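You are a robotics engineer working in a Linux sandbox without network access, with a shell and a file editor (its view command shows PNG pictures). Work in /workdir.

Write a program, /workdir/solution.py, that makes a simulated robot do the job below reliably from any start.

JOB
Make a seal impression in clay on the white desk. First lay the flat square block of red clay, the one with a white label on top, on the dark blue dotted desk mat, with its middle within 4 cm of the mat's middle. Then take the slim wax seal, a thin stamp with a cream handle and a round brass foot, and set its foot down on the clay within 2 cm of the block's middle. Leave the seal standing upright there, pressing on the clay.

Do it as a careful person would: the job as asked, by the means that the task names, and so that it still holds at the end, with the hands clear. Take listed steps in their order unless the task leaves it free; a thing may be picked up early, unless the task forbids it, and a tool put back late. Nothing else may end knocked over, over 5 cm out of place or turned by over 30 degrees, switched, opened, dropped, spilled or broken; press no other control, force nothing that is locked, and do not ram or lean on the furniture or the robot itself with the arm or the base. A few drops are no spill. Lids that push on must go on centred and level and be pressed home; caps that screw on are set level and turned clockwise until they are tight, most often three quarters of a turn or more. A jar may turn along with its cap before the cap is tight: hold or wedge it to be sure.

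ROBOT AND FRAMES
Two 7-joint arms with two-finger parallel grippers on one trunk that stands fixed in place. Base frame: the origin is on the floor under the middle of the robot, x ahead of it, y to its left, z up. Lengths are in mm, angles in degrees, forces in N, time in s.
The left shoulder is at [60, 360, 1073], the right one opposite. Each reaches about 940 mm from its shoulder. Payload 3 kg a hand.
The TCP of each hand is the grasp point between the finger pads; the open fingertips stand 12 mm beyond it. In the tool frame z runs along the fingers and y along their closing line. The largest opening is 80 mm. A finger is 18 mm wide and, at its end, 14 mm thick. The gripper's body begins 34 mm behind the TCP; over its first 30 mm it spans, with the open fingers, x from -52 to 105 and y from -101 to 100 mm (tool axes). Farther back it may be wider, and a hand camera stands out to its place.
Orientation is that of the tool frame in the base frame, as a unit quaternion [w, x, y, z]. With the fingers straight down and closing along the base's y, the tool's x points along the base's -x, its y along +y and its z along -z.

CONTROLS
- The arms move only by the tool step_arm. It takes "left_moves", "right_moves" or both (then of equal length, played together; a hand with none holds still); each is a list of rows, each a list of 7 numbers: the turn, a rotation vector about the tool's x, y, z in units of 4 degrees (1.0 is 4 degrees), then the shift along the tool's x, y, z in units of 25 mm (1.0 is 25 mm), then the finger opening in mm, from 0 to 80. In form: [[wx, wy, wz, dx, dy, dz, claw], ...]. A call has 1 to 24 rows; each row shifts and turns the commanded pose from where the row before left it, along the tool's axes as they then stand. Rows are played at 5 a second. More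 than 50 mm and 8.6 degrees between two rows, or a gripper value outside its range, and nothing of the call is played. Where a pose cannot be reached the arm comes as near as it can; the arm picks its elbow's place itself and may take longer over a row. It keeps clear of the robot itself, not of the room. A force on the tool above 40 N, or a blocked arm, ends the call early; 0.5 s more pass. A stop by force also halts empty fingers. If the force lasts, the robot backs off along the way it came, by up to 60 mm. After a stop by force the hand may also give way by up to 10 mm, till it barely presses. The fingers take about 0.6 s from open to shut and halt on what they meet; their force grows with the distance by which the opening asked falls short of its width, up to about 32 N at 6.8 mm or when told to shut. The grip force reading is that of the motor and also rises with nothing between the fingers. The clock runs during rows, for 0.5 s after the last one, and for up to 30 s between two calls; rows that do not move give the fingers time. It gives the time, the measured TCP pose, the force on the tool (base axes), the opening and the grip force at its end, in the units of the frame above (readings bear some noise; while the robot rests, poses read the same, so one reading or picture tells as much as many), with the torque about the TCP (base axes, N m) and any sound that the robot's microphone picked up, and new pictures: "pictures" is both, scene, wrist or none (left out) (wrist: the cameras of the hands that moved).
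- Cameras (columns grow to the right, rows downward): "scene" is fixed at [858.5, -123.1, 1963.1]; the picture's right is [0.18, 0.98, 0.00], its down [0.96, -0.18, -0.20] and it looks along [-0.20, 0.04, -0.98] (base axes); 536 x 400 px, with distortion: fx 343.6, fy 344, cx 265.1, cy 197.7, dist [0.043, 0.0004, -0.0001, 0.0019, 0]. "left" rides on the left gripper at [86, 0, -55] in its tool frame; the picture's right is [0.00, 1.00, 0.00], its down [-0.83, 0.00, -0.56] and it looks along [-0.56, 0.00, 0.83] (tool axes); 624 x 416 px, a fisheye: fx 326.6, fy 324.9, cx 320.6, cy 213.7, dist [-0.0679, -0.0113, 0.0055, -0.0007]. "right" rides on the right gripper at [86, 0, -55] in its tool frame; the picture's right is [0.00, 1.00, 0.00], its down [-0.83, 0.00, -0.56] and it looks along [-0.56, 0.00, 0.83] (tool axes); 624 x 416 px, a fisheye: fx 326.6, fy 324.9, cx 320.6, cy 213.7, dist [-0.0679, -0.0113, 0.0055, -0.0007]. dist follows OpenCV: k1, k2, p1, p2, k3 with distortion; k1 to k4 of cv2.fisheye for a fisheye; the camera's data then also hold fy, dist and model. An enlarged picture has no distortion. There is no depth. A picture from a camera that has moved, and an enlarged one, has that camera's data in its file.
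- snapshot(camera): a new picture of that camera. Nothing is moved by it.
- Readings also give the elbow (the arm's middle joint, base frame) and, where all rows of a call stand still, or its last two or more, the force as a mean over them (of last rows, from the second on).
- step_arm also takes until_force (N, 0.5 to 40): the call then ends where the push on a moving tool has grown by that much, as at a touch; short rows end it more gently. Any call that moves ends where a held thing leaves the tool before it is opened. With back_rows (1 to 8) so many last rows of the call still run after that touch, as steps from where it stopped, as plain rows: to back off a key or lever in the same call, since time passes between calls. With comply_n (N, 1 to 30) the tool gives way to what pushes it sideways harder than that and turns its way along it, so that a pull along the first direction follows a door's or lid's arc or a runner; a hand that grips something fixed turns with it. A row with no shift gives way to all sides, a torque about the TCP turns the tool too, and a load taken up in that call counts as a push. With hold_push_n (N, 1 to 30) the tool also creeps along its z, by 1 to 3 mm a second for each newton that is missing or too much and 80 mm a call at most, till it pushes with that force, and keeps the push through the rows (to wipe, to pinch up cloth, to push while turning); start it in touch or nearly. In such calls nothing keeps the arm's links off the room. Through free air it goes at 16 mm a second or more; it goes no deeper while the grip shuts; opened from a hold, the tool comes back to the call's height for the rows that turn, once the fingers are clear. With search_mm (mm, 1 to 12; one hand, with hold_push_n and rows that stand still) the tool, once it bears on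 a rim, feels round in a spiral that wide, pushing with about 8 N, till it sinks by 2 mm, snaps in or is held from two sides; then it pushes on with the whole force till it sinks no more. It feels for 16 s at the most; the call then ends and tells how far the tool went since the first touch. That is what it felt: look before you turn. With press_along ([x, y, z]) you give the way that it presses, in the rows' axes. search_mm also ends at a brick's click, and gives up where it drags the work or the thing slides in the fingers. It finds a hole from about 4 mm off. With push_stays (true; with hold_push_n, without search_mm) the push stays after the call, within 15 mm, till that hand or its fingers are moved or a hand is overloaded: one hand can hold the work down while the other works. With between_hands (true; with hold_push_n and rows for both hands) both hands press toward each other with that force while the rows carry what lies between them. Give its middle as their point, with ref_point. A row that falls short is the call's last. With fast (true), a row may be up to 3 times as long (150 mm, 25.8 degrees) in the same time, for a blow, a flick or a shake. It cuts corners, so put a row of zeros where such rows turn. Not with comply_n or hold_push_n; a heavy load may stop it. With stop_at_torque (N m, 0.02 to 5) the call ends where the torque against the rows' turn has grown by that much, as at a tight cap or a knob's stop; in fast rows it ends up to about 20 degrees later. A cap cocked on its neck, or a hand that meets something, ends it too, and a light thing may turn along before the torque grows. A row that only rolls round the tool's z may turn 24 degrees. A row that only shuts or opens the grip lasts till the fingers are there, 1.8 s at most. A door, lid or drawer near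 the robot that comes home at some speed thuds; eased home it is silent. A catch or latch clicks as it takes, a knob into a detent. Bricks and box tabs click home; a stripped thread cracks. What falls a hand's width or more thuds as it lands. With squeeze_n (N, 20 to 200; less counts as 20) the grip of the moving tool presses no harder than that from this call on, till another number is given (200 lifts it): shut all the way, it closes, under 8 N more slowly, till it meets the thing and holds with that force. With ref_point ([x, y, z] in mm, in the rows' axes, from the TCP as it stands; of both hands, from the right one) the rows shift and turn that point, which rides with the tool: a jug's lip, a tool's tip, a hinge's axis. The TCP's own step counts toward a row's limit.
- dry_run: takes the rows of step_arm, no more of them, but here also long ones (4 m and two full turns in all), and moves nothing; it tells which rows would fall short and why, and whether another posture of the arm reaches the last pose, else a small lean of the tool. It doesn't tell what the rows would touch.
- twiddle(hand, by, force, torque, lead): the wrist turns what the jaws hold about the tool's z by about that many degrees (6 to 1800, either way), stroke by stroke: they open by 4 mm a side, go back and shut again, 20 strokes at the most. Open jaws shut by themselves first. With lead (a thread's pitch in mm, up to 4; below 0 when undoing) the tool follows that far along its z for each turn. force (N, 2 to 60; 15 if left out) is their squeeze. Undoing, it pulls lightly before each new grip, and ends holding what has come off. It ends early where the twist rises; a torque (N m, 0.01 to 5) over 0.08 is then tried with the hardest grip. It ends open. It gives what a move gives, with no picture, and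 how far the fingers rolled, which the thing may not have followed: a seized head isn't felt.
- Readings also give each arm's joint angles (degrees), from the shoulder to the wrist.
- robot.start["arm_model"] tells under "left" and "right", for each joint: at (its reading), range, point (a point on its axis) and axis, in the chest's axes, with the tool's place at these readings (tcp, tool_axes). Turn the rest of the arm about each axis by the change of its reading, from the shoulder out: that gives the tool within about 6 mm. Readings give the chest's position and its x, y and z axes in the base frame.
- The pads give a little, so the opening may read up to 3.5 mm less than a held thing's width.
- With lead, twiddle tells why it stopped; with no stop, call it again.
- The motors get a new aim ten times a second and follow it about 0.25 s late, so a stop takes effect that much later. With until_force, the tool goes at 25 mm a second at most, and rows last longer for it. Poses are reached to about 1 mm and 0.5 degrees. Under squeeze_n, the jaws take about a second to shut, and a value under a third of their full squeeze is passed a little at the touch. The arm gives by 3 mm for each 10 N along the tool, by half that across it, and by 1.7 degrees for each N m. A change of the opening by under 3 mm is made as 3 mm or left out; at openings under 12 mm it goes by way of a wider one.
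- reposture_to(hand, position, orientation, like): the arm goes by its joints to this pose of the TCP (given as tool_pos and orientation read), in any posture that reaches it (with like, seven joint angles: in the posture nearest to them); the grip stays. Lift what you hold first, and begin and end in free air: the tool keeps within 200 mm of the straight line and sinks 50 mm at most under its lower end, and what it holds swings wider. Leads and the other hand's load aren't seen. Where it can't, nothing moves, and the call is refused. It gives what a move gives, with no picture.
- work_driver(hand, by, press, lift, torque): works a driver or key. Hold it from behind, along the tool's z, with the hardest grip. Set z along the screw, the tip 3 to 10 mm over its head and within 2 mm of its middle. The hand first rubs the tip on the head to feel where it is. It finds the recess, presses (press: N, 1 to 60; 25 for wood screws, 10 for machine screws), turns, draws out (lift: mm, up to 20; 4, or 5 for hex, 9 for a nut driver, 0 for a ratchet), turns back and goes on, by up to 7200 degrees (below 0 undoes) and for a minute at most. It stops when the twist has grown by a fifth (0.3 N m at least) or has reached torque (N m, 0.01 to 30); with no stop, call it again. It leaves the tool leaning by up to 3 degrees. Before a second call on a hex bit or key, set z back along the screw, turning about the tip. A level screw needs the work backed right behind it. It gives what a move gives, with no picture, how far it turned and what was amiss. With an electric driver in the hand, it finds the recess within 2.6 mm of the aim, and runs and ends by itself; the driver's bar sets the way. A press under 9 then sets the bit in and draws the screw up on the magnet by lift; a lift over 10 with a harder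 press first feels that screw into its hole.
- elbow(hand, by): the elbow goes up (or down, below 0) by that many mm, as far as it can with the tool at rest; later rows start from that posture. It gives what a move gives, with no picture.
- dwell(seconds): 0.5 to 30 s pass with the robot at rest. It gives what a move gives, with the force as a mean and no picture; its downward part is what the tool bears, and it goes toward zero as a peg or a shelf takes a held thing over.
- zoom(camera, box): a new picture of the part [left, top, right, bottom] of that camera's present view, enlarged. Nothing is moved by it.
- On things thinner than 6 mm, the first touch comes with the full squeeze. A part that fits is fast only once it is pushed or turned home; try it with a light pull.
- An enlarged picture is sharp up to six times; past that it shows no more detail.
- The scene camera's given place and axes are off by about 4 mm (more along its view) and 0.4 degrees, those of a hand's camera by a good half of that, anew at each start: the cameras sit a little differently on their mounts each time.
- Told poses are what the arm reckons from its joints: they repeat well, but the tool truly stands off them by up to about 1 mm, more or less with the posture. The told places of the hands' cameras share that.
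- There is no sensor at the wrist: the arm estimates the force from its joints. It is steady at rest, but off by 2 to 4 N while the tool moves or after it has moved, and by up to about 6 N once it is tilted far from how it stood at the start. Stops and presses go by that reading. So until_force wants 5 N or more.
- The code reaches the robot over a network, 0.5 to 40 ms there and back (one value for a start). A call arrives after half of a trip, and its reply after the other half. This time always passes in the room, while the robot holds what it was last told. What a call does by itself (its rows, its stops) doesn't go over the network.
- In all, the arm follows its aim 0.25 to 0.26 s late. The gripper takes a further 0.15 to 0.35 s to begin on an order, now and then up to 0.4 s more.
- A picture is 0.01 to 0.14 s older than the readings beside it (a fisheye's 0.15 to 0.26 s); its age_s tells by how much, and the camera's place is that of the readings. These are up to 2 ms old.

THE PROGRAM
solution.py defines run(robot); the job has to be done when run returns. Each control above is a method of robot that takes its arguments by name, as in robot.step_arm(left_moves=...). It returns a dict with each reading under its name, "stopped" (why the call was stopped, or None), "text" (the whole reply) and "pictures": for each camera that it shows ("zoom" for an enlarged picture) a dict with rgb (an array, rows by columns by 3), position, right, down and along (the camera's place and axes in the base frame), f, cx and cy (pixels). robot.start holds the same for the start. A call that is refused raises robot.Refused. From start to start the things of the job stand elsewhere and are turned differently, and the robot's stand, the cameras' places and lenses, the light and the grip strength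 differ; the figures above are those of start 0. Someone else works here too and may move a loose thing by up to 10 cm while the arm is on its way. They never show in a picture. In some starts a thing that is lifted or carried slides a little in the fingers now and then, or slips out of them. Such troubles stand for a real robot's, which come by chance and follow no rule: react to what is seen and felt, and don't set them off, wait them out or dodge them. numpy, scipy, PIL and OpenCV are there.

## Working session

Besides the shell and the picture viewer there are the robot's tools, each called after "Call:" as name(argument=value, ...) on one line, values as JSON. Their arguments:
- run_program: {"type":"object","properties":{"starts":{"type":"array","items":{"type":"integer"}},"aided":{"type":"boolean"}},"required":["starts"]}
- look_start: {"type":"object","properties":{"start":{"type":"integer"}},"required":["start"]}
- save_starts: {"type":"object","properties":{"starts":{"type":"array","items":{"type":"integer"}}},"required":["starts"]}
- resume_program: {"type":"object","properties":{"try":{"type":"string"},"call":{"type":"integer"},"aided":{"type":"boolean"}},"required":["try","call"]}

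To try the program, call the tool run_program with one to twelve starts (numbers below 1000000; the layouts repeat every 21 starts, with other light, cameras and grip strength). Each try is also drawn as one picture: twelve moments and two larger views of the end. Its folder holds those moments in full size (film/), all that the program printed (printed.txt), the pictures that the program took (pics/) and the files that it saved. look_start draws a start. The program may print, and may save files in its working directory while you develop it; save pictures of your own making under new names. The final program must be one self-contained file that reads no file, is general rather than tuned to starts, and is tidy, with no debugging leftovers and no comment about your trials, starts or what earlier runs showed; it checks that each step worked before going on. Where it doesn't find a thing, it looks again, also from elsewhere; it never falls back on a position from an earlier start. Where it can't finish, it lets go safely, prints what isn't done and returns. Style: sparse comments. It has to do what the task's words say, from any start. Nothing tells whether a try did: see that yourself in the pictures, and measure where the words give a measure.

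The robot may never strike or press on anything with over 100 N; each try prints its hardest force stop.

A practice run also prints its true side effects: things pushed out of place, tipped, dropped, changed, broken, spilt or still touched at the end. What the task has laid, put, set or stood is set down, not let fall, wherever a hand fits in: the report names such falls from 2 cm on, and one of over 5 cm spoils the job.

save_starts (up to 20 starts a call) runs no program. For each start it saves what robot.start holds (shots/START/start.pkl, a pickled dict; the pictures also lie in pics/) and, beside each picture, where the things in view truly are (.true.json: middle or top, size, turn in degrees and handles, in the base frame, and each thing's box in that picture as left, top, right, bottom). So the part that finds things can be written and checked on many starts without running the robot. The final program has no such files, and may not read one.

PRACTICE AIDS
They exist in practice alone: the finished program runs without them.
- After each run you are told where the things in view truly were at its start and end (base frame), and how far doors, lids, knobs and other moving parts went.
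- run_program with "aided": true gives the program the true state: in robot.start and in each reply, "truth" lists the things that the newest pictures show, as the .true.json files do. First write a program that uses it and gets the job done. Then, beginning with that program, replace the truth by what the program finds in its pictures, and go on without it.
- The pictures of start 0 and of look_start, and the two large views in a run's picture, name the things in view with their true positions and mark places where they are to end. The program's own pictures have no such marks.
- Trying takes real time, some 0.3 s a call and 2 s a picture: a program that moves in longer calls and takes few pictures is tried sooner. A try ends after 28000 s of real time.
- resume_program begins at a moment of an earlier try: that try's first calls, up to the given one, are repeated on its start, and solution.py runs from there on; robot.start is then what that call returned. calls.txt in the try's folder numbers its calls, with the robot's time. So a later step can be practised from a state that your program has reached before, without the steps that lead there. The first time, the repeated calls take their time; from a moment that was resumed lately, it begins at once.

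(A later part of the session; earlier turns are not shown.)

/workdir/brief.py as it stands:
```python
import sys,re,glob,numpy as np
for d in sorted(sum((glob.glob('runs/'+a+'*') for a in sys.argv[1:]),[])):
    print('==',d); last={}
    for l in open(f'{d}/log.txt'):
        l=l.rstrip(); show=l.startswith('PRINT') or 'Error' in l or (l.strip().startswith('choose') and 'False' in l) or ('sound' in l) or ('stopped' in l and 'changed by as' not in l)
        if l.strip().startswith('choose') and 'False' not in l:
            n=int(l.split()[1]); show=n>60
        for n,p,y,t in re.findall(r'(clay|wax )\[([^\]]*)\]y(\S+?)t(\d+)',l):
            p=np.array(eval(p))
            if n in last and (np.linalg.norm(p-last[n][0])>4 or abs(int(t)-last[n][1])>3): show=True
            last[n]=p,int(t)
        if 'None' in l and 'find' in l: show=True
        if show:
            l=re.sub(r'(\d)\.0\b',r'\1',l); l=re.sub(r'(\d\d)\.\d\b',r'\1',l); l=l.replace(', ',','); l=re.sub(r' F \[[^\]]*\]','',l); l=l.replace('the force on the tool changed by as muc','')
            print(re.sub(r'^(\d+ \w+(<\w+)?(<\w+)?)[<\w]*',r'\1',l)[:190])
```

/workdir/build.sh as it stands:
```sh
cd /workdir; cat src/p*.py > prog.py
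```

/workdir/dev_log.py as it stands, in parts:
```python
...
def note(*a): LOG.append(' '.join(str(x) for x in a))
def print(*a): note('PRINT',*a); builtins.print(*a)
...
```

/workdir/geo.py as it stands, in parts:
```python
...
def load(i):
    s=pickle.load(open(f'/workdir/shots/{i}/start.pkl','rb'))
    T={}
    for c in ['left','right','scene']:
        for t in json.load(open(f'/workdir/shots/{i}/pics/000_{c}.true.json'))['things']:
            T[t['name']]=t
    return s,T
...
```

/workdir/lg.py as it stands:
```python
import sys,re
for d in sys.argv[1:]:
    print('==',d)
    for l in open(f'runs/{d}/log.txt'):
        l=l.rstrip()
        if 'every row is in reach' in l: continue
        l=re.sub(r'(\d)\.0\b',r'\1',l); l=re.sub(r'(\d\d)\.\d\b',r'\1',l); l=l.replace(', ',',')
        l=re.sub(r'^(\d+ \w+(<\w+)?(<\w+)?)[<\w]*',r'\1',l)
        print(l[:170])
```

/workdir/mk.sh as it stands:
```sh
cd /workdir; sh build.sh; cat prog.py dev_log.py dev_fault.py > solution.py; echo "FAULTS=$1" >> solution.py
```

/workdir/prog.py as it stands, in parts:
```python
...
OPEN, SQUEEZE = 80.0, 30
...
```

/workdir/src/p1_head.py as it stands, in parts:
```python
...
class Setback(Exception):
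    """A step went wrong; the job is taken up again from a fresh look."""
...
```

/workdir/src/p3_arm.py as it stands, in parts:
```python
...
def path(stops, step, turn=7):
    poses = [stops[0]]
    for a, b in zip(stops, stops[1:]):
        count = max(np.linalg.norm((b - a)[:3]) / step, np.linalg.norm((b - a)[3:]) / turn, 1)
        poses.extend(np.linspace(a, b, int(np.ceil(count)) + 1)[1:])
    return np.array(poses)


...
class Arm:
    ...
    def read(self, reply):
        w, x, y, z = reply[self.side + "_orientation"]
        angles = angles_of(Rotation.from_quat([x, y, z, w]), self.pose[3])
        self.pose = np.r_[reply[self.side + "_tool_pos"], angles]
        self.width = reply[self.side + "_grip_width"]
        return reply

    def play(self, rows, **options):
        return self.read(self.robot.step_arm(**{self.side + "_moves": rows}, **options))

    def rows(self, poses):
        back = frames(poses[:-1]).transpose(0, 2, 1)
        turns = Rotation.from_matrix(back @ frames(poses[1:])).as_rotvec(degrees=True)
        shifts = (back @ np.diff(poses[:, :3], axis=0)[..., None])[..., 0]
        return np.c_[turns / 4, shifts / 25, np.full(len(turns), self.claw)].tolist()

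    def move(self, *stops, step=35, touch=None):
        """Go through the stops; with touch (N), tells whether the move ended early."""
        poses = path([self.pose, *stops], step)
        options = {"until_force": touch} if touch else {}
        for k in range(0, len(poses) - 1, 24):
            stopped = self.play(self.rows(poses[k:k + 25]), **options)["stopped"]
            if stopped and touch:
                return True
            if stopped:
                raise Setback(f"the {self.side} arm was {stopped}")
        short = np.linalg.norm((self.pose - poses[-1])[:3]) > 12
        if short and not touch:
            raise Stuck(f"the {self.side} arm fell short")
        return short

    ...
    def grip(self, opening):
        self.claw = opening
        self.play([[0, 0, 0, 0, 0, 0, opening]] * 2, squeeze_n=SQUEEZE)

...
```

```bash
cd /workdir; python brief.py 024 | grep -v "find_seal None\|choose 65\|choose 693 (\|find_clay None" | cut -c1-160
```

```text
== runs/024_start128
18 move<close_in<lay_clay 38 r [864,-401,805] [11,21,0.2] w 80  clay[923,-365,758]y11.0t0 wax [548,210,790]y-148.0t0
30 grip<take<lay_clay 53 r [925,-368,768] [11,25,0.2] w 55  clay[924,-369,758]y12.0t0 wax [548,210,790]y-148.0t0
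    choose 81 ([641,-130,786,371,25,0.2],[641,-130,786,371,25,0.2],26) 0.2
32 move<carry<lay_clay 57 r [641,-129,785] [11,26,-0.1] w 55  clay[640,-130,770]y12.0t3 wax [548,210,790]y-148.0t0
33 move<feel<lay_clay 58 r [642,-129,776] [11,26,0] w 55 stopped in row 4 (right hand):  clay[640,-130,762]y12.0t1 wax [548,210,790]y-148.0t0
57 move<carry<carry_seal 94 l [645,-133,860] [140,-15,0.6] w 21  clay[640,-130,761]y12.0t0 wax [647,-134,836]y-171.0t1
59 move<carry<press 96 l [641,-129,860] [140,-15,0.7] w 21  clay[640,-130,761]y12.0t0 wax [642,-130,836]y-171.0t1
60 move<feel<press 98 l [642,-129,833] [140,-15,0.7] w 21 stopped in row 8 (left hand): h clay[640,-130,761]y12.0t0 wax [643,-130,809]y-171.0t1
PRINT Done: the seal stands on the clay.
== runs/024_start224
    choose 81 ([691,-74,785,377,21,-0.1],[691,-74,785,377,21,-0.1],26) 0.4
25 move<carry<lay_clay 48 r [897,-341,785] [17,21,0.1] w 27 stopped in row 6 (right hand): the held thing left the tool; the comma clay[892,-387,758]y17.0t0 wax
PRINT Setback: the right arm was stopped in row 6 (right hand): the held thing left the tool; the commanded pose is now the measured one
28 grip<withdraw 52 r [897,-342,780] [17,21,-0.1] w 80  clay[896,-403,758]y13.0t0 wax [599,313,790]y54.0t0
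    choose 81 ([689,-75,785,372,18,0.1],[689,-75,785,372,18,0.1],29) 0.3
43 move<carry<lay_clay 74 r [878,-321,785] [12,18,-0.2] w 41 stopped in row 6 (right hand): the held thing left the tool; the comma clay[886,-366,758]y12.0t0 wa
PRINT Setback: the right arm was stopped in row 6 (right hand): the held thing left the tool; the commanded pose is now the measured one
44 move<feel<withdraw 75 r [878,-321,780] [12,18,-0.2] w 0 stopped in row 4 (right hand):  clay[884,-355,758]y12.0t0 wax [599,313,790]y54.0t0
46 grip<withdraw 78 r [878,-321,780] [12,18,-0.3] w 80  clay[888,-378,758]y12.0t0 wax [599,313,790]y54.0t0
    choose 81 ([690,-75,784,371,18,0.1],[690,-75,784,371,18,0.1],27) 0.3
61 move<carry<lay_clay 102 r [691,-74,785] [11,17,0.2] w 55  clay[687,-76,774]y12.0t2 wax [599,313,790]y54.0t0
62 move<feel<lay_clay 103 r [690,-73,772] [11,17,0.2] w 55 stopped in row 5 (right hand):  clay[686,-74,762]y12.0t2 wax [599,313,790]y54.0t0
86 move<carry<carry_seal 138 l [693,-73,858] [145,-14,0.4] w 20  clay[687,-75,761]y12.0t0 wax [692,-71,835]y26.0t2
88 move<carry<press 140 l [687,-76,859] [145,-14,0.3] w 20  clay[687,-75,761]y12.0t0 wax [686,-74,836]y26.0t1
89 move<feel<press 142 l [687,-77,833] [145,-14,0.3] w 20 stopped in row 8 (left hand): h clay[687,-75,761]y12.0t0 wax [686,-76,809]y26.0t1
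PRINT Done: the seal stands on the clay.
== runs/024_start268
18 move<close_in<lay_clay 36 r [891,-419,806] [306,25,-0.1] w 79  clay[961,-484,758]y-55.0t0 wax [641,261,790]y149.0t0
    choose 693 False 0.1
    choose 1540 ([912,-507,787,316,48,-12],[832,-439,787,316,48,-12],9.8) 1.7
    choose 693 False 0
    choose 1540 ([913,-507,787,316,48,-12],[832,-440,787,316,48,-12],9.8) 1.9
30 move<slide<lay_clay 53 r [832,-441,787] [316,48,-11] w 79  clay[881,-417,758]y-55.0t0 wax [641,261,790]y149.0t0
    choose 81 ([635,-122,785,305,22,-0.1],[635,-122,785,305,22,-0.1],29) 0.2
45 move<carry<lay_clay 75 r [827,-347,785] [305,21,-0] w 27 stopped in row 6 (right hand): the held thing left the tool; the comma clay[860,-388,758]y-53.0t0 wa
PRINT Setback: the right arm was stopped in row 6 (right hand): the held thing left the tool; the commanded pose is now the measured one
    choose 81 ([636,-122,785,307,22,-0.2],[636,-122,785,307,22,-0.2],29) 0.2
63 move<carry<lay_clay 103 r [636,-123,785] [307,22,-0.2] w 55  clay[636,-124,776]y-53.0t0 wax [641,261,790]y149.0t0
64 move<feel<lay_clay 104 r [635,-123,770] [307,22,-0.1] w 55 stopped in row 5 (right hand):  clay[636,-123,761]y-53.0t0 wax [641,261,790]y149.0t0
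88 move<carry<carry_seal 139 l [637,-116,861] [140,-15,0.1] w 21  clay[636,-123,761]y-53.0t0 wax [637,-118,837]y120.0t1
90 move<carry<press 142 l [636,-122,860] [140,-15,-0] w 21  clay[636,-123,761]y-53.0t0 wax [637,-123,836]y120.0t1
91 move<feel<press 145 l [636,-122,833] [140,-15,0.1] w 21 stopped in row 8 (left hand): h clay[636,-123,761]y-53.0t0 wax [637,-123,809]y120.0t1
PRINT Done: the seal stands on the clay.
== runs/024_start292
    choose 81 ([637,-29,785,335,22,0.3],[637,-29,785,335,22,0.3],24) 0.3
25 move<carry<lay_clay 50 r [637,-28,785] [335,22,0.4] w 55  clay[637,-28,775]y155.0t0 wax [614,333,790]y-139.0t0
26 move<feel<lay_clay 52 r [638,-29,771] [335,22,0.4] w 55 stopped in row 5 (right hand):  clay[638,-28,761]y155.0t0 wax [614,333,790]y-139.0t0
50 move<carry<carry_seal 85 l [641,-28,860] [146,-15,0.2] w 20  clay[638,-28,761]y155.0t0 wax [640,-26,837]y-170.0t1
53 move<feel<press 89 l [641,-31,833] [146,-15,0.3] w 20 stopped in row 8 (left hand): h clay[638,-28,761]y155.0t0 wax [639,-29,809]y-172.0t1
PRINT Done: the seal stands on the clay.
== runs/024_start314
    choose 81 ([639,-117,785,340,21,-0],[639,-117,785,340,21,-0],40) 0.4
25 move<carry<lay_clay 47 r [637,-116,786] [340,22,-0.1] w 55  clay[635,-116,777]y161.0t0 wax [736,188,790]y90.0t0
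26 move<feel<lay_clay 48 r [637,-116,770] [340,21,-0] w 55 stopped in row 5 (right hand):  clay[634,-115,761]y161.0t0 wax [736,188,790]y90.0t0
50 move<carry<carry_seal 82 l [640,-113,861] [141,-15,0.2] w 20  clay[635,-116,761]y161.0t0 wax [640,-114,837]y66.0t1
52 move<carry<press 84 l [636,-114,861] [141,-15,0.2] w 20  clay[635,-116,761]y161.0t0 wax [636,-116,837]y66.0t1
53 move<feel<press 86 l [636,-115,833] [141,-15,0.1] w 20 stopped in row 8 (left hand): h clay[635,-116,761]y161.0t0 wax [637,-116,809]y67.0t1
PRINT Done: the seal stands on the clay.
== runs/024_start333
    choose 81 ([628,-68,786,309,46,0],[628,-68,786,309,46,0],13) 0.6
25 move<carry<lay_clay 49 r [627,-68,786] [309,46,0.4] w 55  clay[629,-71,776]y-50.0t0 wax [833,312,790]y-19.0t0
26 move<feel<lay_clay 51 r [627,-69,771] [309,46,0.4] w 55 stopped in row 5 (right hand):  clay[630,-72,761]y-51.0t0 wax [833,312,790]y-19.0t0
50 move<carry<carry_seal 87 l [621,-62,859] [142,-14,-0.2] w 20  clay[630,-72,761]y-51.0t0 wax [621,-64,835]y-54.0t1
52 move<carry<press 89 l [631,-70,859] [142,-14,-0.1] w 20  clay[630,-72,761]y-51.0t0 wax [631,-72,835]y-54.0t1
53 move<feel<press 91 l [631,-71,833] [142,-14,-0.1] w 20 stopped in row 8 (left hand): h clay[630,-72,761]y-51.0t0 wax [632,-72,809]y-53.0t1
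PRINT Done: the seal stands on the clay.
```

```bash
cd /workdir; python - <<'E'
def sub(p,a,b,n=1):
    s=open(p).read(); assert s.count(a)==n,(p,a,s.count(a)); open(p,'w').write(s.replace(a,b))
sub('src/p3_arm.py',"""            if stopped and touch:
                return True
""","""            if stopped and "left the tool" in stopped:
                self.grip(self.claw)
                raise Setback("the thing slipped out of the fingers")
            if stopped and touch:
                return True
""")
s=open('dev_fault.py').read()
s+='''    if kind=='drop_seal':
        real=job.carry
        def carry(arm,poses):
            if arm.side=='left' and not done:
                done.append(1); p=path([arm.pose,*poses],22); rows=arm.rows(p[:direction+3])
                for r in rows[direction-2:]: r[6]=34
                arm.play(rows); arm.grip(0); note('PRINT fault injected'); raise Setback('slipped')
            return real(arm,poses)
        job.carry=carry
'''
open('dev_fault.py','w').write(s)
E
sh mk.sh "{599:('none',0),641:('drop_seal',7),529:('drop_seal',5),875:('drop_seal',20)}"
```

```text
(no output)
```

Call:
run_program(starts=[224,268,364,395], aided=true)

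```text
start 224: the program ran to its end; ended at 130 s after 79 calls; force stops 0; side effects: none; picture: runs/025_start224/film.png
truly, at the start (base frame, mm): clay block middle [893.0, -433.0, 758.0], turned 18.0 degrees; dotted desk mat middle [683.0, -75.0, 751.0], turned 180.0 degrees; wax seal middle [599.0, 313.0, 790.0], turned 54.0 degrees; painted stone middle [235.0, -922.0, 769.0], turned 180.0 degrees; yarn catalogue middle [25.0, -848.0, 1192.0], turned 180.0 degrees; market leaflet middle [10.0, -862.0, 883.0], its own corners [[70.0, -832.0, 797.0], [-50.0, -832.0, 797.0], [-50.0, -869.0, 976.0], [70.0, -869.0, 976.0]], 21% lying open; sliding window middle [546.0, -987.0, 1087.0], slid to 0.0 (shut 0.0, open 450.0); padded envelope middle [-80.0, -878.0, 922.0], turned 180.0 degrees; pen case lid middle [690.0, -720.0, 805.0], turned to -0.0 degrees (shut 0.0, open 110.0)
truly, at the end (base frame, mm): clay block middle [686.0, -78.0, 761.0], turned 27.0 degrees; dotted desk mat middle [683.0, -75.0, 751.0], turned 180.0 degrees; wax seal middle [684.0, -77.0, 809.0], turned 25.0 degrees; note pad middle [670.0, -460.0, 774.0], turned 171.0 degrees; order pad middle [690.0, -468.0, 766.0], turned -176.0 degrees; spiral sketchbook middle [685.0, -470.0, 756.0], turned 177.0 degrees; spiral diary middle [680.0, -700.0, 775.0], turned 176.0 degrees; fineliner middle [689.0, -705.0, 791.0], turned -177.0 degrees
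truly, parts that move: sliding window slides from 0 (shut) to 450 (open) mm: 0 at the start, 0 to 0 on the way, 0 at the end; pen case lid turns from 0 (shut) to 110 (open) degrees: -0 at the start, -0 to -0 on the way, -0 at the end; desk lamp power button slides from 0 (shut) to 2 (open) mm: -0 at the start, -0 to -0 on the way, -0 at the end; stapler arm turns from 0 (shut) to 6 (open) degrees: -0 at the start, -0 to -0 on the way, -0 at the end; clip case lid turns from 0 (shut) to 110 (open) degrees: -0 at the start, -0 to -0 on the way, -0 at the end
Setback: the thing slipped out of the fingers
Done: the seal stands on the clay.

start 268: the program ran to its end; ended at 225 s after 152 calls; force stops 0; side effects: none; picture: runs/025_start268/film.png
truly, at the start (base frame, mm): clay block middle [899.0, -423.0, 758.0], turned -54.0 degrees; dotted desk mat middle [633.0, -125.0, 751.0], turned 180.0 degrees; wax seal middle [641.0, 261.0, 790.0], turned 149.0 degrees; note pad middle [620.0, -510.0, 774.0], turned 171.0 degrees; order pad middle [640.0, -518.0, 766.0], turned -176.0 degrees; spiral sketchbook middle [635.0, -520.0, 756.0], turned 177.0 degrees; fineliner middle [639.0, -755.0, 791.0], turned -177.0 degrees; spiral diary middle [630.0, -750.0, 775.0], turned 176.0 degrees; pen case lid middle [640.0, -770.0, 805.0], turned to -0.0 degrees (shut 0.0, open 110.0); card folder middle [640.0, -750.0, 758.0], turned -178.0 degrees; fineliner middle [640.0, -770.0, 791.0], turned -177.0 degrees; pen case middle [640.0, -770.0, 793.0], turned -177.0 degrees; fineliner middle [640.0, -785.0, 791.0], turned -177.0 degrees; flower pen middle [955.0, -585.0, 872.0], turned 180.0 degrees; flower pen middle [935.0, -635.0, 855.0],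 turned 180.0 degrees
truly, at the end (base frame, mm): clay block middle [620.0, -124.0, 761.0], turned -53.0 degrees; dotted desk mat middle [622.0, -129.0, 751.0], turned 175.0 degrees; wax seal middle [621.0, -125.0, 809.0], turned -131.0 degrees; note pad middle [620.0, -511.0, 774.0], turned 171.0 degrees; order pad middle [640.0, -519.0, 766.0], turned -176.0 degrees; spiral sketchbook middle [634.0, -521.0, 756.0], turned 177.0 degrees
truly, parts that move: pen case lid turns from 0 (shut) to 110 (open) degrees: -0 at the start, -0 to -0 on the way, -0 at the end; stapler arm turns from 0 (shut) to 6 (open) degrees: -0 at the start, -0 to -0 on the way, -0 at the end; desk lamp power button slides from 0 (shut) to 2 (open) mm: -0 at the start, -0 to -0 on the way, -0 at the end; clip case lid turns from 0 (shut) to 110 (open) degrees: -0 at the start, -0 to -0 on the way, -0 at the end
Setback: the thing slipped out of the fingers
Setback: slipped
Done: the seal stands on the clay.

start 364: the program ran to its end; ended at 120 s after 83 calls; force stops 0; side effects: none; picture: runs/025_start364/film.png
truly, at the start (base frame, mm): clay block middle [885.0, -343.0, 758.0], turned -48.0 degrees; dotted desk mat middle [633.0, -75.0, 751.0], turned 180.0 degrees; wax seal middle [529.0, 292.0, 790.0], turned -24.0 degrees; note pad middle [620.0, -460.0, 774.0], turned 171.0 degrees; order pad middle [640.0, -468.0, 766.0], turned -176.0 degrees; spiral sketchbook middle [635.0, -470.0, 756.0], turned 177.0 degrees; staple box middle [870.0, -70.0, 794.0], turned 180.0 degrees; binder clip middle [935.0, 81.0, 756.0], turned 158.0 degrees
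truly, at the end (base frame, mm): clay block middle [629.0, -76.0, 761.0], turned -48.0 degrees; dotted desk mat middle [633.0, -75.0, 751.0], turned -180.0 degrees; wax seal middle [628.0, -76.0, 809.0], turned -55.0 degrees; note pad middle [620.0, -460.0, 774.0], turned 171.0 degrees; order pad middle [640.0, -468.0, 766.0], turned -176.0 degrees; spiral sketchbook middle [635.0, -470.0, 756.0], turned 177.0 degrees; fineliner middle [639.0, -705.0, 791.0], turned -177.0 degrees; spiral diary middle [630.0, -700.0, 775.0], turned 176.0 degrees; pen case lid middle [640.0, -719.0, 805.0], turned to -0.0 degrees (shut 0.0, open 110.0); fineliner middle [640.0, -720.0, 791.0], turned -177.0 degrees; pen case middle [640.0, -720.0, 793.0], turned -177.0 degrees; card folder middle [640.0, -700.0, 758.0], turned -178.0 degrees; fineliner middle [641.0, -735.0, 791.0], turned -177.0 degrees
truly, parts that move: pen case lid turns from 0 (shut) to 110 (open) degrees: -0 at the start, -0 to -0 on the way, -0 at the end; stapler arm turns from 0 (shut) to 6 (open) degrees: -0 at the start, -0 to -0 on the way, -0 at the end; clip case lid turns from 0 (shut) to 110 (open) degrees: -0 at the start, -0 to -0 on the way, -0 at the end
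Setback: slipped
Done: the seal stands on the clay.

start 395: the program ran to its end; ended at 137 s after 88 calls; force stops 0; side effects: none; picture: runs/025_start395/film.png
truly, at the start (base frame, mm): clay block middle [833.0, -470.0, 758.0], turned 104.0 degrees; dotted desk mat middle [633.0, -125.0, 751.0], turned 180.0 degrees; wax seal middle [875.0, 277.0, 790.0], turned 148.0 degrees; note pad middle [620.0, -510.0, 774.0], turned 171.0 degrees; order pad middle [640.0, -518.0, 766.0], turned -176.0 degrees; spiral sketchbook middle [635.0, -520.0, 756.0], turned 177.0 degrees; fineliner middle [639.0, -755.0, 791.0], turned -177.0 degrees; spiral diary middle [630.0, -750.0, 775.0], turned 176.0 degrees; pen case lid middle [640.0, -770.0, 805.0], turned to -0.0 degrees (shut 0.0, open 110.0); fineliner middle [640.0, -770.0, 791.0], turned -177.0 degrees; pen case middle [640.0, -770.0, 793.0], turned -177.0 degrees; card folder middle [640.0, -750.0, 758.0], turned -178.0 degrees; fineliner middle [640.0, -785.0, 791.0], turned -177.0 degrees
truly, at the end (base frame, mm): clay block middle [640.0, -127.0, 761.0], turned 103.0 degrees; dotted desk mat middle [633.0, -125.0, 751.0], turned 180.0 degrees; wax seal middle [639.0, -127.0, 809.0], turned 105.0 degrees; note pad middle [620.0, -510.0, 774.0], turned 171.0 degrees; order pad middle [640.0, -518.0, 766.0], turned -176.0 degrees; spiral sketchbook middle [635.0, -520.0, 756.0], turned 177.0 degrees
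truly, parts that move: pen case lid turns from 0 (shut) to 110 (open) degrees: -0 at the start, -0 to -0 on the way, -0 at the end; desk lamp power button slides from 0 (shut) to 2 (open) mm: -0 at the start, -0 to -0 on the way, -0 at the end; stapler arm turns from 0 (shut) to 6 (open) degrees: -0 at the start, -0 to -0 on the way, -0 at the end; clip case lid turns from 0 (shut) to 110 (open) degrees: -0 at the start, -0 to -0 on the way, -0 at the end
Setback: slipped
Done: the seal stands on the clay.
```

```bash
cd /workdir; python brief.py 025 | grep -v "find_seal None\|choose 65\|choose 693 (\|find_clay None" | cut -c1-160; python - <<'E'
import pickle
K,ob,mat=pickle.load(open('runs/025_start268/keep.pkl','rb'))
for k in K:
    if k[0]=='find_mat': print(k[3],k[4]['dotted desk mat']['centre'],k[4]['dotted desk mat']['yaw'],k[4]['clay block']['centre'])
E
```

```text
== runs/025_start224
    choose 81 ([690,-74,785,377,17,-0.3],[690,-74,785,377,17,-0.3],23) 0.3
25 move<carry<lay_clay 49 r [897,-341,785] [17,17,-0] w 27 stopped in row 6 (right hand): the held thing left the tool; the comma clay[895,-386,758]y27.0t0 wax 
PRINT Setback: the thing slipped out of the fingers
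    choose 81 ([690,-75,785,387,18,0.3],[690,-75,785,387,18,0.3],25) 0.2
42 move<carry<lay_clay 76 r [690,-75,784] [27,18,0.3] w 55  clay[686,-78,776]y27.0t0 wax [599,313,790]y54.0t0
43 move<feel<lay_clay 78 r [690,-75,770] [27,18,0.3] w 55 stopped in row 5 (right hand):  clay[686,-78,761]y27.0t0 wax [599,313,790]y54.0t0
67 move<carry<carry_seal 113 l [690,-73,858] [145,-15,0.3] w 20  clay[686,-78,761]y27.0t0 wax [689,-71,835]y25.0t1
69 move<carry<press 115 l [686,-79,859] [145,-15,0.2] w 20  clay[686,-78,761]y27.0t0 wax [685,-76,836]y25.0t1
70 move<feel<press 117 l [687,-80,832] [145,-15,0.2] w 20 stopped in row 8 (left hand): h clay[686,-78,761]y27.0t0 wax [685,-78,809]y25.0t1
PRINT Done: the seal stands on the clay.
== runs/025_start268
    choose 81 ([635,-122,786,305,25,0.1],[635,-122,786,305,25,0.1],30) 0.3
25 move<carry<carry 48 r [795,-333,786] [305,26,0.5] w 35 stopped in row 8 (right hand): the held thing left the tool; the comma clay[832,-364,758]y-54.0t0 wax 
PRINT Setback: the thing slipped out of the fingers
42 grip<take<lay_clay 73 r [835,-361,767] [306,21,0.4] w 55  clay[835,-361,758]y-53.0t0 wax [641,261,790]y149.0t0
    choose 81 ([618,-124,785,306,21,0.4],[618,-124,785,306,21,0.4],21) 0.2
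44 move<carry<carry 77 r [619,-124,785] [306,21,0.4] w 55  clay[620,-125,769]y-53.0t0 wax [641,261,790]y149.0t0
45 move<feel<lay_clay 78 r [619,-123,777] [306,21,0.3] w 55 stopped in row 4 (right hand):  clay[620,-123,761]y-53.0t0 wax [641,261,790]y149.0t0
69 carry<carry_seal<move_seal 111 l [631,116,840] [148,-14,-0.4] w 34  clay[620,-124,761]y-53.0t0 wax [614,139,763]y160.0t88
PRINT fault injected
PRINT Setback: slipped
90 move<carry<carry 139 l [578,104,811] [8.3,-9.9,0.3] w 21  clay[620,-124,761]y-53.0t0 wax [605,108,805]y98.0t88
91 move<feel<withdraw 142 l [579,104,769] [8.4,-9.9,0.3] w 21 stopped in row 11 (left hand):  clay[620,-124,761]y-53.0t0 wax [606,108,765]y98.0t90
112 move<carry<carry 172 l [652,103,859] [127,-27,0.1] w 19  clay[620,-124,761]y-53.0t0 wax [652,105,836]y-143.0t18
113 move<carry<carry 174 l [637,117,860] [157,-45,0.7] w 19  clay[620,-124,761]y-53.0t0 wax [643,115,838]y-113.0t0
114 move<feel<withdraw 175 l [638,117,834] [157,-44,0.2] w 19  clay[620,-124,761]y-53.0t0 wax [643,115,812]y-113.0t1
119 move<feel<withdraw 181 l [640,116,816] [157,-44,0.7] w 19 stopped in row 6 (left hand): h clay[620,-124,761]y-53.0t0 wax [646,115,793]y-113.0t2
140 move<carry<carry 208 l [621,-115,859] [139,-15,-0.3] w 20  clay[620,-124,761]y-53.0t0 wax [622,-116,836]y-131.0t1
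142 move<carry<carry 211 l [620,-123,860] [139,-15,-0.2] w 20  clay[620,-124,761]y-53.0t0 wax [621,-124,836]y-131.0t1
143 move<feel<press 213 l [620,-123,832] [139,-15,-0.2] w 20 stopped in row 8 (left hand): h clay[620,-124,761]y-53.0t0 wax [621,-125,809]y-131.0t1
PRINT Done: the seal stands on the clay.
== runs/025_start364
    choose 81 ([627,-75,786,312,21,-0],[627,-75,786,312,21,-0],30) 0.4
25 move<carry<carry 47 r [627,-75,786] [312,21,-0.5] w 55  clay[628,-77,776]y-48.0t0 wax [529,292,790]y-24.0t0
26 move<feel<lay_clay 49 r [627,-75,771] [312,21,-0.3] w 55 stopped in row 5 (right hand):  clay[629,-76,761]y-48.0t0 wax [529,292,790]y-24.0t0
50 carry<carry_seal<move_seal 78 l [556,193,840] [157,-14,0] w 33  clay[629,-76,761]y-48.0t0 wax [541,230,791]y-33.0t5
51 grip<carry<carry_seal 80 l [555,193,840] [157,-14,0] w 0  clay[629,-76,761]y-48.0t0 wax [541,233,790]y-33.0t0
PRINT fault injected
PRINT Setback: slipped
71 move<carry<carry 104 l [624,-72,860] [142,-14,0.3] w 20  clay[629,-76,761]y-48.0t0 wax [623,-73,836]y-56.0t2
73 move<carry<carry 106 l [629,-75,859] [142,-14,0.3] w 20  clay[629,-76,761]y-48.0t0 wax [629,-76,836]y-56.0t2
74 move<feel<press 108 l [630,-76,832] [142,-14,0.3] w 20 stopped in row 8 (left hand): h clay[629,-76,761]y-48.0t0 wax [629,-77,809]y-55.0t2
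PRINT Done: the seal stands on the clay.
== runs/025_start395
18 move<close_in<lay_clay 37 r [823,-467,804] [14,5.9,0.2] w 80  clay[852,-390,758]y103.0t0 wax [875,277,790]y148.0t0
    choose 81 ([641,-126,785,373,18,-0],[641,-126,785,373,18,-0],31) 0.1
32 move<carry<carry 55 r [641,-126,786] [13,18,-0.2] w 55  clay[639,-127,776]y103.0t0 wax [875,277,790]y148.0t0
33 move<feel<lay_clay 57 r [641,-127,770] [13,18,-0.1] w 55 stopped in row 5 (right hand):  clay[639,-128,761]y103.0t0 wax [875,277,790]y148.0t0
57 carry<carry_seal<move_seal 92 l [674,-73,861] [140,-14,0.2] w 34  clay[639,-127,761]y103.0t0 wax [698,-28,793]y113.0t0
PRINT fault injected
PRINT Setback: slipped
76 move<carry<carry 120 l [644,-124,859] [140,-14,0.2] w 19  clay[639,-127,761]y103.0t0 wax [642,-122,837]y105.0t2
78 move<carry<carry 122 l [642,-129,859] [140,-14,0.2] w 19  clay[639,-127,761]y103.0t0 wax [640,-127,837]y105.0t2
79 move<feel<press 124 l [641,-130,832] [140,-14,0.2] w 19 stopped in row 8 (left hand): h clay[639,-127,761]y103.0t0 wax [640,-128,809]y105.0t2
PRINT Done: the seal stands on the clay.
(array([ 636.92857143, -134.51470588,  750.        ]), np.float64(0.0)) [633.0, -125.0, 751.0] 180.0 [899.0, -423.0, 758.0]
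(array([ 618.92105263, -124.72953216,  750.        ]), np.float64(-5.625)) [622.0, -129.0, 751.0] 175.0 [832.0, -364.0, 758.0]
(array([ 619.25, -124.75,  750.  ]), np.float64(-5.625)) [622.0, -129.0, 751.0] 175.0 [620.0, -124.0, 761.0]
(array([ 619.02941176, -124.97222222,  750.        ]), np.float64(-5.625)) [622.0, -129.0, 751.0] 175.0 [620.0, -124.0, 761.0]
(array([ 619.22222222, -124.5       ,  750.        ]), np.float64(-5.625)) [622.0, -129.0, 751.0] 175.0 [620.0, -124.0, 761.0]
(array([ 619.51315789, -124.22222222,  750.        ]), np.float64(-5.3125)) [622.0, -129.0, 751.0] 175.0 [620.0, -124.0, 761.0]
(array([ 618.97058824, -124.59756098,  750.        ]), np.float64(-5.625)) [622.0, -129.0, 751.0] 175.0 [620.0, -124.0, 761.0]
```

```bash
cd /workdir; python lg.py 025_start268 | awk '$1==22{f=1} f' | sed -n 1,34p; ls runs/025_start268/pics | grep png | head -20
```

```text
22 look<take<lay_clay 43 r [902,-420,768] [305,25,0.1] F [-1.1,-0.7,-0.8] w 79  clay[899,-423,758]y-54.0t0 wax [641,261,790]y149.0t0
    find_clay [[902,-420,750],35] 0.1
23 grip<take<lay_clay 46 r [902,-420,768] [305,25,0.1] F [-1.1,-0.6,-0.6] w 55  clay[902,-421,758]y-54.0t0 wax [641,261,790]y149.0t0
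    choose 81 ([635,-122,786,305,25,0.1],[635,-122,786,305,25,0.1],30) 0.3
25 move<carry<carry 48 r [795,-333,786] [305,26,0.5] F [-1.1,-0.1,1.4] w 35 stopped in row 8 (right hand): the held thing left the tool; the comma clay[832,-364,758]y-54.
26 grip<move<carry 49 r [794,-332,787] [305,26,0.5] F [-0.1,0.1,1.9] w 7.8  clay[832,-364,758]y-54.0t0 wax [641,261,790]y149.0t0
PRINT Setback: the thing slipped out of the fingers
27 move<feel<withdraw 51 r [795,-332,765] [305,26,0.4] F [-0.1,-0.3,0.9] w 0 stopped in row 6 (right hand): the force on the tool changed by as muc clay[832,-364,758]y-54
28 move<feel<withdraw 52 r [795,-332,764] [305,25,0.3] F [-0.3,-0.3,0.4] w 0 stopped in row 2 (right hand): the force on the tool changed by as muc clay[832,-364,758]y-54
29 grip<withdraw 53 r [795,-331,765] [305,26,0.4] F [1.7,1.2,2.9] w 79  clay[832,-364,758]y-54.0t0 wax [641,261,790]y149.0t0
30 move<withdraw 55 r [794,-332,806] [305,26,0.4] F [-1.1,-0.4,0.3] w 79  clay[832,-364,758]y-54.0t0 wax [641,261,790]y149.0t0
31 move<travel<withdraw 58 r [459,-379,990] [305,-0,0] F [-0.6,0.9,-1] w 79  clay[832,-364,758]y-54.0t0 wax [641,261,790]y149.0t0
32 locate_mat snapshot clay[832,-364,758]y-54.0t0 wax [641,261,790]y149.0t0
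    find_mat [[618,-124,750],-5.6] 0.2
    find_clay [[833,-357,750],37] 0.3
    choose 693 ([833,-357,768,307,22,0],[833,-357,768,307,22,0],15) 0.7
34 move<travel<close_in 63 r [778,-356,868] [307,21,0] F [-0.9,0.7,1.7] w 79  clay[832,-364,758]y-54.0t0 wax [641,261,790]y149.0t0
35 look<close_in<lay_clay 64 r [778,-356,868] [307,21,0] F [-0.9,0.6,1.7] w 79  clay[832,-364,758]y-54.0t0 wax [641,261,790]y149.0t0
    find_clay [[835,-360,750],36] 0.1
    choose 693 ([835,-360,768,306,22,0],[835,-360,768,306,22,0],14) 0.6
37 move<close_in<lay_clay 66 r [824,-360,806] [306,22,-0.1] F [-2.2,-0.5,-0.4] w 79  clay[832,-364,758]y-54.0t0 wax [641,261,790]y149.0t0
38 look<close_in<lay_clay 67 r [825,-360,806] [306,22,-0.2] F [-1.5,-0.4,1.3] w 79  clay[832,-364,758]y-54.0t0 wax [641,261,790]y149.0t0
    find_clay [[835,-360,750],35] 0.1
39 move<take<lay_clay 68 r [825,-360,806] [306,22,-0.2] F [-1.4,-0.3,1.2] w 79  clay[832,-364,758]y-54.0t0 wax [641,261,790]y149.0t0
40 move<feel<take 70 r [835,-360,767] [306,22,0.4] F [-1.6,-0.5,1.1] w 79  clay[832,-364,758]y-54.0t0 wax [641,261,790]y149.0t0
41 look<take<lay_clay 71 r [835,-361,767] [306,22,0.4] F [-1.6,-0.7,1.1] w 79  clay[832,-364,758]y-54.0t0 wax [641,261,790]y149.0t0
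    find_clay [[836,-361,750],35] 0.1
42 grip<take<lay_clay 73 r [835,-361,767] [306,21,0.4] F [-1.5,-1.6,0.7] w 55  clay[835,-361,758]y-53.0t0 wax [641,261,790]y149.0t0
    choose 81 ([618,-124,785,306,21,0.4],[618,-124,785,306,21,0.4],21) 0.2
44 move<carry<carry 77 r [619,-124,785] [306,21,0.4] F [0.2,-1,0.3] w 55  clay[620,-125,769]y-53.0t0 wax [641,261,790]y149.0t0
45 move<feel<lay_clay 78 r [619,-123,777] [306,21,0.3] F [-2,-0.4,1.2] w 55 stopped in row 4 (right hand): the force on the tool changed by as muc clay[620,-123,761]y-53.
46 move<feel<lay_clay 79 r [619,-123,777] [306,21,0.3] F [-1,-1.3,1.7] w 55 stopped in row 2 (right hand): the force on the tool changed by as muc clay[620,-124,761]y-53.
47 grip<lay_clay 81 r [619,-123,777] [306,21,0.4] F [-1,-0.8,1.7] w 79  clay[620,-124,761]y-53.0t0 wax [641,261,790]y149.0t0
48 move<withdraw 82 r [619,-123,819] [306,21,0.4] F [-2,0.2,-0.4] w 79  clay[620,-124,761]y-53.0t0 wax [641,261,790]y149.0t0
000_left.png
000_right.png
000_scene.png
003_scene.png
009_right.png
011_right.png
013_right.png
016_right.png
020_right.png
024_right.png
027_right.png
040_scene.png
043_right.png
047_right.png
051_right.png
062_scene.png
063_zoom.png
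064_zoom.png
068_left.png
072_left.png
```

```bash
cd /workdir; python - <<'E'
def sub(p,a,b,n=1):
    s=open(p).read(); assert s.count(a)==n,(p,a,s.count(a)); open(p,'w').write(s.replace(a,b))
sub('src/p3_arm.py',"""                self.grip(self.claw)
""","""                self.grip(min(self.width + 12, OPEN))
""")
E
sh build.sh; cat prog.py dev_log.py > solution.py
```

```text
(no output)
```

Call:
run_program(starts=[268,224,412,445,470], aided=true)

```text
start 268: the program ran to its end; ended at 125 s after 79 calls; force stops 0; side effects: none; picture: runs/026_start268/film.png
truly, at the start (base frame, mm): clay block middle [899.0, -423.0, 758.0], turned -54.0 degrees; dotted desk mat middle [633.0, -125.0, 751.0], turned 180.0 degrees; wax seal middle [641.0, 261.0, 790.0], turned 149.0 degrees; note pad middle [620.0, -510.0, 774.0], turned 171.0 degrees; order pad middle [640.0, -518.0, 766.0], turned -176.0 degrees; spiral sketchbook middle [635.0, -520.0, 756.0], turned 177.0 degrees; fineliner middle [639.0, -755.0, 791.0], turned -177.0 degrees; spiral diary middle [630.0, -750.0, 775.0], turned 176.0 degrees; pen case lid middle [640.0, -770.0, 805.0], turned to -0.0 degrees (shut 0.0, open 110.0); card folder middle [640.0, -750.0, 758.0], turned -178.0 degrees; fineliner middle [640.0, -770.0, 791.0], turned -177.0 degrees; pen case middle [640.0, -770.0, 793.0], turned -177.0 degrees; fineliner middle [640.0, -785.0, 791.0], turned -177.0 degrees; flower pen middle [955.0, -585.0, 872.0], turned 180.0 degrees; flower pen middle [935.0, -635.0, 855.0], turned 180.0 degrees
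truly, at the end (base frame, mm): clay block middle [637.0, -123.0, 761.0], turned -53.0 degrees; dotted desk mat middle [633.0, -125.0, 751.0], turned 180.0 degrees; wax seal middle [643.0, -127.0, 809.0], turned 115.0 degrees; note pad middle [620.0, -510.0, 774.0], turned 171.0 degrees; order pad middle [640.0, -518.0, 766.0], turned -176.0 degrees; spiral sketchbook middle [635.0, -520.0, 756.0], turned 177.0 degrees
truly, parts that move: pen case lid turns from 0 (shut) to 110 (open) degrees: -0 at the start, -0 to -0 on the way, -0 at the end; stapler arm turns from 0 (shut) to 6 (open) degrees: -0 at the start, -0 to -0 on the way, -0 at the end; desk lamp power button slides from 0 (shut) to 2 (open) mm: -0 at the start, -0 to -0 on the way, -0 at the end; clip case lid turns from 0 (shut) to 110 (open) degrees: -0 at the start, -0 to -0 on the way, -0 at the end
Setback: the thing slipped out of the fingers
Done: the seal stands on the clay.

start 224: the program ran to its end; ended at 102 s after 62 calls; force stops 0; side effects: none; picture: runs/026_start224/film.png
truly, at the start (base frame, mm): clay block middle [893.0, -433.0, 758.0], turned 18.0 degrees; dotted desk mat middle [683.0, -75.0, 751.0], turned 180.0 degrees; wax seal middle [599.0, 313.0, 790.0], turned 54.0 degrees; painted stone middle [235.0, -922.0, 769.0], turned 180.0 degrees; yarn catalogue middle [25.0, -848.0, 1192.0], turned 180.0 degrees; market leaflet middle [10.0, -862.0, 883.0], its own corners [[70.0, -832.0, 797.0], [-50.0, -832.0, 797.0], [-50.0, -869.0, 976.0], [70.0, -869.0, 976.0]], 21% lying open; sliding window middle [546.0, -987.0, 1087.0], slid to 0.0 (shut 0.0, open 450.0); padded envelope middle [-80.0, -878.0, 922.0], turned 180.0 degrees; pen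 case lid middle [690.0, -720.0, 805.0], turned to -0.0 degrees (shut 0.0, open 110.0)
truly, at the end (base frame, mm): clay block middle [690.0, -76.0, 761.0], turned 18.0 degrees; dotted desk mat middle [683.0, -75.0, 751.0], turned 180.0 degrees; wax seal middle [688.0, -75.0, 809.0], turned 25.0 degrees; note pad middle [670.0, -460.0, 774.0], turned 171.0 degrees; order pad middle [690.0, -468.0, 766.0], turned -176.0 degrees; spiral sketchbook middle [685.0, -470.0, 756.0], turned 177.0 degrees; spiral diary middle [680.0, -700.0, 775.0], turned 176.0 degrees; fineliner middle [689.0, -705.0, 791.0], turned -177.0 degrees
truly, parts that move: sliding window slides from 0 (shut) to 450 (open) mm: 0 at the start, 0 to 0 on the way, 0 at the end; pen case lid turns from 0 (shut) to 110 (open) degrees: -0 at the start, -0 to -0 on the way, -0 at the end; desk lamp power button slides from 0 (shut) to 2 (open) mm: -0 at the start, -0 to -0 on the way, -0 at the end; stapler arm turns from 0 (shut) to 6 (open) degrees: -0 at the start, -0 to -0 on the way, -0 at the end; clip case lid turns from 0 (shut) to 110 (open) degrees: -0 at the start, -0 to -0 on the way, -0 at the end
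Done: the seal stands on the clay.

start 412: the program ran to its end; ended at 108 s after 68 calls; force stops 0; side effects: none; picture: runs/026_start412/film.png
truly, at the start (base frame, mm): clay block middle [907.0, -363.0, 758.0], turned 73.0 degrees; dotted desk mat middle [633.0, -25.0, 751.0], turned 180.0 degrees; wax seal middle [798.0, 401.0, 790.0], turned -142.0 degrees; note pad middle [620.0, -410.0, 774.0], turned 171.0 degrees; order pad middle [640.0, -418.0, 766.0], turned -176.0 degrees; spiral sketchbook middle [635.0, -420.0, 756.0], turned 177.0 degrees; fineliner middle [639.0, -655.0, 791.0], turned -177.0 degrees; spiral diary middle [630.0, -650.0, 775.0], turned 176.0 degrees; pen case lid middle [640.0, -670.0, 805.0], turned to -0.0 degrees (shut 0.0, open 110.0); fineliner middle [640.0, -670.0, 791.0], turned -177.0 degrees; pen case middle [640.0, -670.0, 793.0], turned -177.0 degrees; card folder middle [640.0, -650.0, 758.0], turned -178.0 degrees; fineliner middle [641.0, -685.0, 791.0], turned -177.0 degrees; flower pen middle [955.0, -485.0, 872.0], turned 180.0 degrees; flower pen middle [935.0, -535.0, 855.0], turned 180.0 degrees
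truly, at the end (base frame, mm): clay block middle [636.0, -29.0, 761.0], turned 73.0 degrees; dotted desk mat middle [633.0, -25.0, 751.0], turned 180.0 degrees; wax seal middle [633.0, -26.0, 809.0], turned -179.0 degrees; note pad middle [620.0, -410.0, 774.0], turned 171.0 degrees; order pad middle [640.0, -418.0, 766.0], turned -176.0 degrees; spiral sketchbook middle [635.0, -420.0, 756.0], turned 177.0 degrees; fineliner middle [639.0, -655.0, 791.0], turned -177.0 degrees; spiral diary middle [630.0, -650.0, 775.0], turned 176.0 degrees; pen case lid middle [640.0, -670.0, 805.0], turned to -0.0 degrees (shut 0.0, open 110.0); fineliner middle [640.0, -670.0, 791.0], turned -177.0 degrees; pen case middle [640.0, -670.0, 793.0], turned -177.0 degrees; card folder middle [640.0, -650.0, 758.0], turned -178.0 degrees; fineliner middle [641.0, -685.0, 791.0], turned -177.0 degrees
truly, parts that move: pen case lid turns from 0 (shut) to 110 (open) degrees: -0 at the start, -0 to -0 on the way, -0 at the end; desk lamp power button slides from 0 (shut) to 2 (open) mm: -0 at the start, -0 to -0 on the way, -0 at the end; stapler arm turns from 0 (shut) to 6 (open) degrees: -0 at the start, -0 to -0 on the way, -0 at the end; clip case lid turns from 0 (shut) to 110 (open) degrees: -0 at the start, -0 to -0 on the way, -0 at the end
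Done: the seal stands on the clay.

start 445: the program ran to its end; ended at 144 s after 96 calls; force stops 0; side effects: none; picture: runs/026_start445/film.png
truly, at the start (base frame, mm): clay block middle [834.0, -368.0, 758.0], turned 119.0 degrees; dotted desk mat middle [633.0, -75.0, 751.0], turned 180.0 degrees; wax seal middle [542.0, 354.0, 790.0], turned -12.0 degrees; note pad middle [620.0, -460.0, 774.0], turned 171.0 degrees; order pad middle [640.0, -468.0, 766.0], turned -176.0 degrees; spiral sketchbook middle [635.0, -470.0, 756.0], turned 177.0 degrees; staple box middle [870.0, -70.0, 794.0], turned 180.0 degrees; binder clip middle [933.0, 110.0, 756.0], turned -158.0 degrees; binder clip middle [935.0, 80.0, 756.0], turned 158.0 degrees; stapler arm middle [933.0, -16.0, 792.0], turned to -0.0 degrees (shut 0.0, open 6.0); binder clip middle [938.0, 50.0, 756.0], turned 174.0 degrees; clip case lid middle [980.0, 85.0, 771.0], turned to -0.0 degrees (shut 0.0, open 110.0); binder clip middle [977.0, 114.0, 756.0], turned -175.0 degrees
truly, at the end (base frame, mm): clay block middle [635.0, -70.0, 761.0], turned 114.0 degrees; dotted desk mat middle [633.0, -75.0, 751.0], turned 180.0 degrees; wax seal middle [635.0, -69.0, 809.0], turned -48.0 degrees; note pad middle [620.0, -460.0, 774.0], turned 171.0 degrees; order pad middle [640.0, -468.0, 766.0], turned -176.0 degrees; spiral sketchbook middle [635.0, -470.0, 756.0], turned 177.0 degrees; fineliner middle [639.0, -705.0, 791.0], turned -177.0 degrees; spiral diary middle [630.0, -700.0, 775.0], turned 176.0 degrees; pen case lid middle [640.0, -720.0, 805.0], turned to -0.0 degrees (shut 0.0, open 110.0); fineliner middle [640.0, -720.0, 791.0], turned -177.0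 degrees; pen case middle [640.0, -720.0, 793.0], turned -177.0 degrees; card folder middle [640.0, -700.0, 758.0], turned -178.0 degrees; fineliner middle [640.0, -735.0, 791.0], turned -177.0 degrees
truly, parts that move: stapler arm turns from 0 (shut) to 6 (open) degrees: -0 at the start, -0 to -0 on the way, -0 at the end; clip case lid turns from 0 (shut) to 110 (open) degrees: -0 at the start, -0 to -0 on the way, -0 at the end; pen case lid turns from 0 (shut) to 110 (open) degrees: -0 at the start, -0 to -0 on the way, -0 at the end; desk lamp power button slides from 0 (shut) to 2 (open) mm: -0 at the start, -0 to -0 on the way, -0 at the end
Setback: the thing slipped out of the fingers
Setback: the thing slipped out of the fingers
Done: the seal stands on the clay.

start 470: the program ran to its end; ended at 100 s after 62 calls; force stops 0; side effects: none; picture: runs/026_start470/film.png
truly, at the start (base frame, mm): clay block middle [911.0, -455.0, 758.0], turned 114.0 degrees; dotted desk mat middle [633.0, -125.0, 751.0], turned 180.0 degrees; wax seal middle [606.0, 296.0, 790.0], turned -79.0 degrees; note pad middle [620.0, -510.0, 774.0], turned 171.0 degrees; order pad middle [640.0, -518.0, 766.0], turned -176.0 degrees; spiral sketchbook middle [635.0, -520.0, 756.0], turned 177.0 degrees; fineliner middle [639.0, -755.0, 791.0], turned -177.0 degrees; spiral diary middle [630.0, -750.0, 775.0], turned 176.0 degrees; pen case lid middle [640.0, -770.0, 805.0], turned to -0.0 degrees (shut 0.0, open 110.0); card folder middle [640.0, -750.0, 758.0], turned -178.0 degrees; fineliner middle [640.0, -770.0, 791.0], turned -177.0 degrees; pen case middle [640.0, -770.0, 793.0], turned -177.0 degrees; fineliner middle [640.0, -785.0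, 791.0], turned -177.0 degrees
truly, at the end (base frame, mm): clay block middle [640.0, -130.0, 761.0], turned 122.0 degrees; dotted desk mat middle [633.0, -125.0, 751.0], turned 180.0 degrees; wax seal middle [640.0, -130.0, 809.0], turned -112.0 degrees; note pad middle [620.0, -510.0, 774.0], turned 171.0 degrees; order pad middle [640.0, -518.0, 766.0], turned -176.0 degrees; spiral sketchbook middle [635.0, -520.0, 756.0], turned 177.0 degrees
truly, parts that move: pen case lid turns from 0 (shut) to 110 (open) degrees: -0 at the start, -0 to -0 on the way, -0 at the end; desk lamp power button slides from 0 (shut) to 2 (open) mm: -0 at the start, -0 to -0 on the way, -0 at the end; stapler arm turns from 0 (shut) to 6 (open) degrees: -0 at the start, -0 to -0 on the way, -0 at the end; clip case lid turns from 0 (shut) to 110 (open) degrees: -0 at the start, -0 to -0 on the way, -0 at the end
Done: the seal stands on the clay.
```

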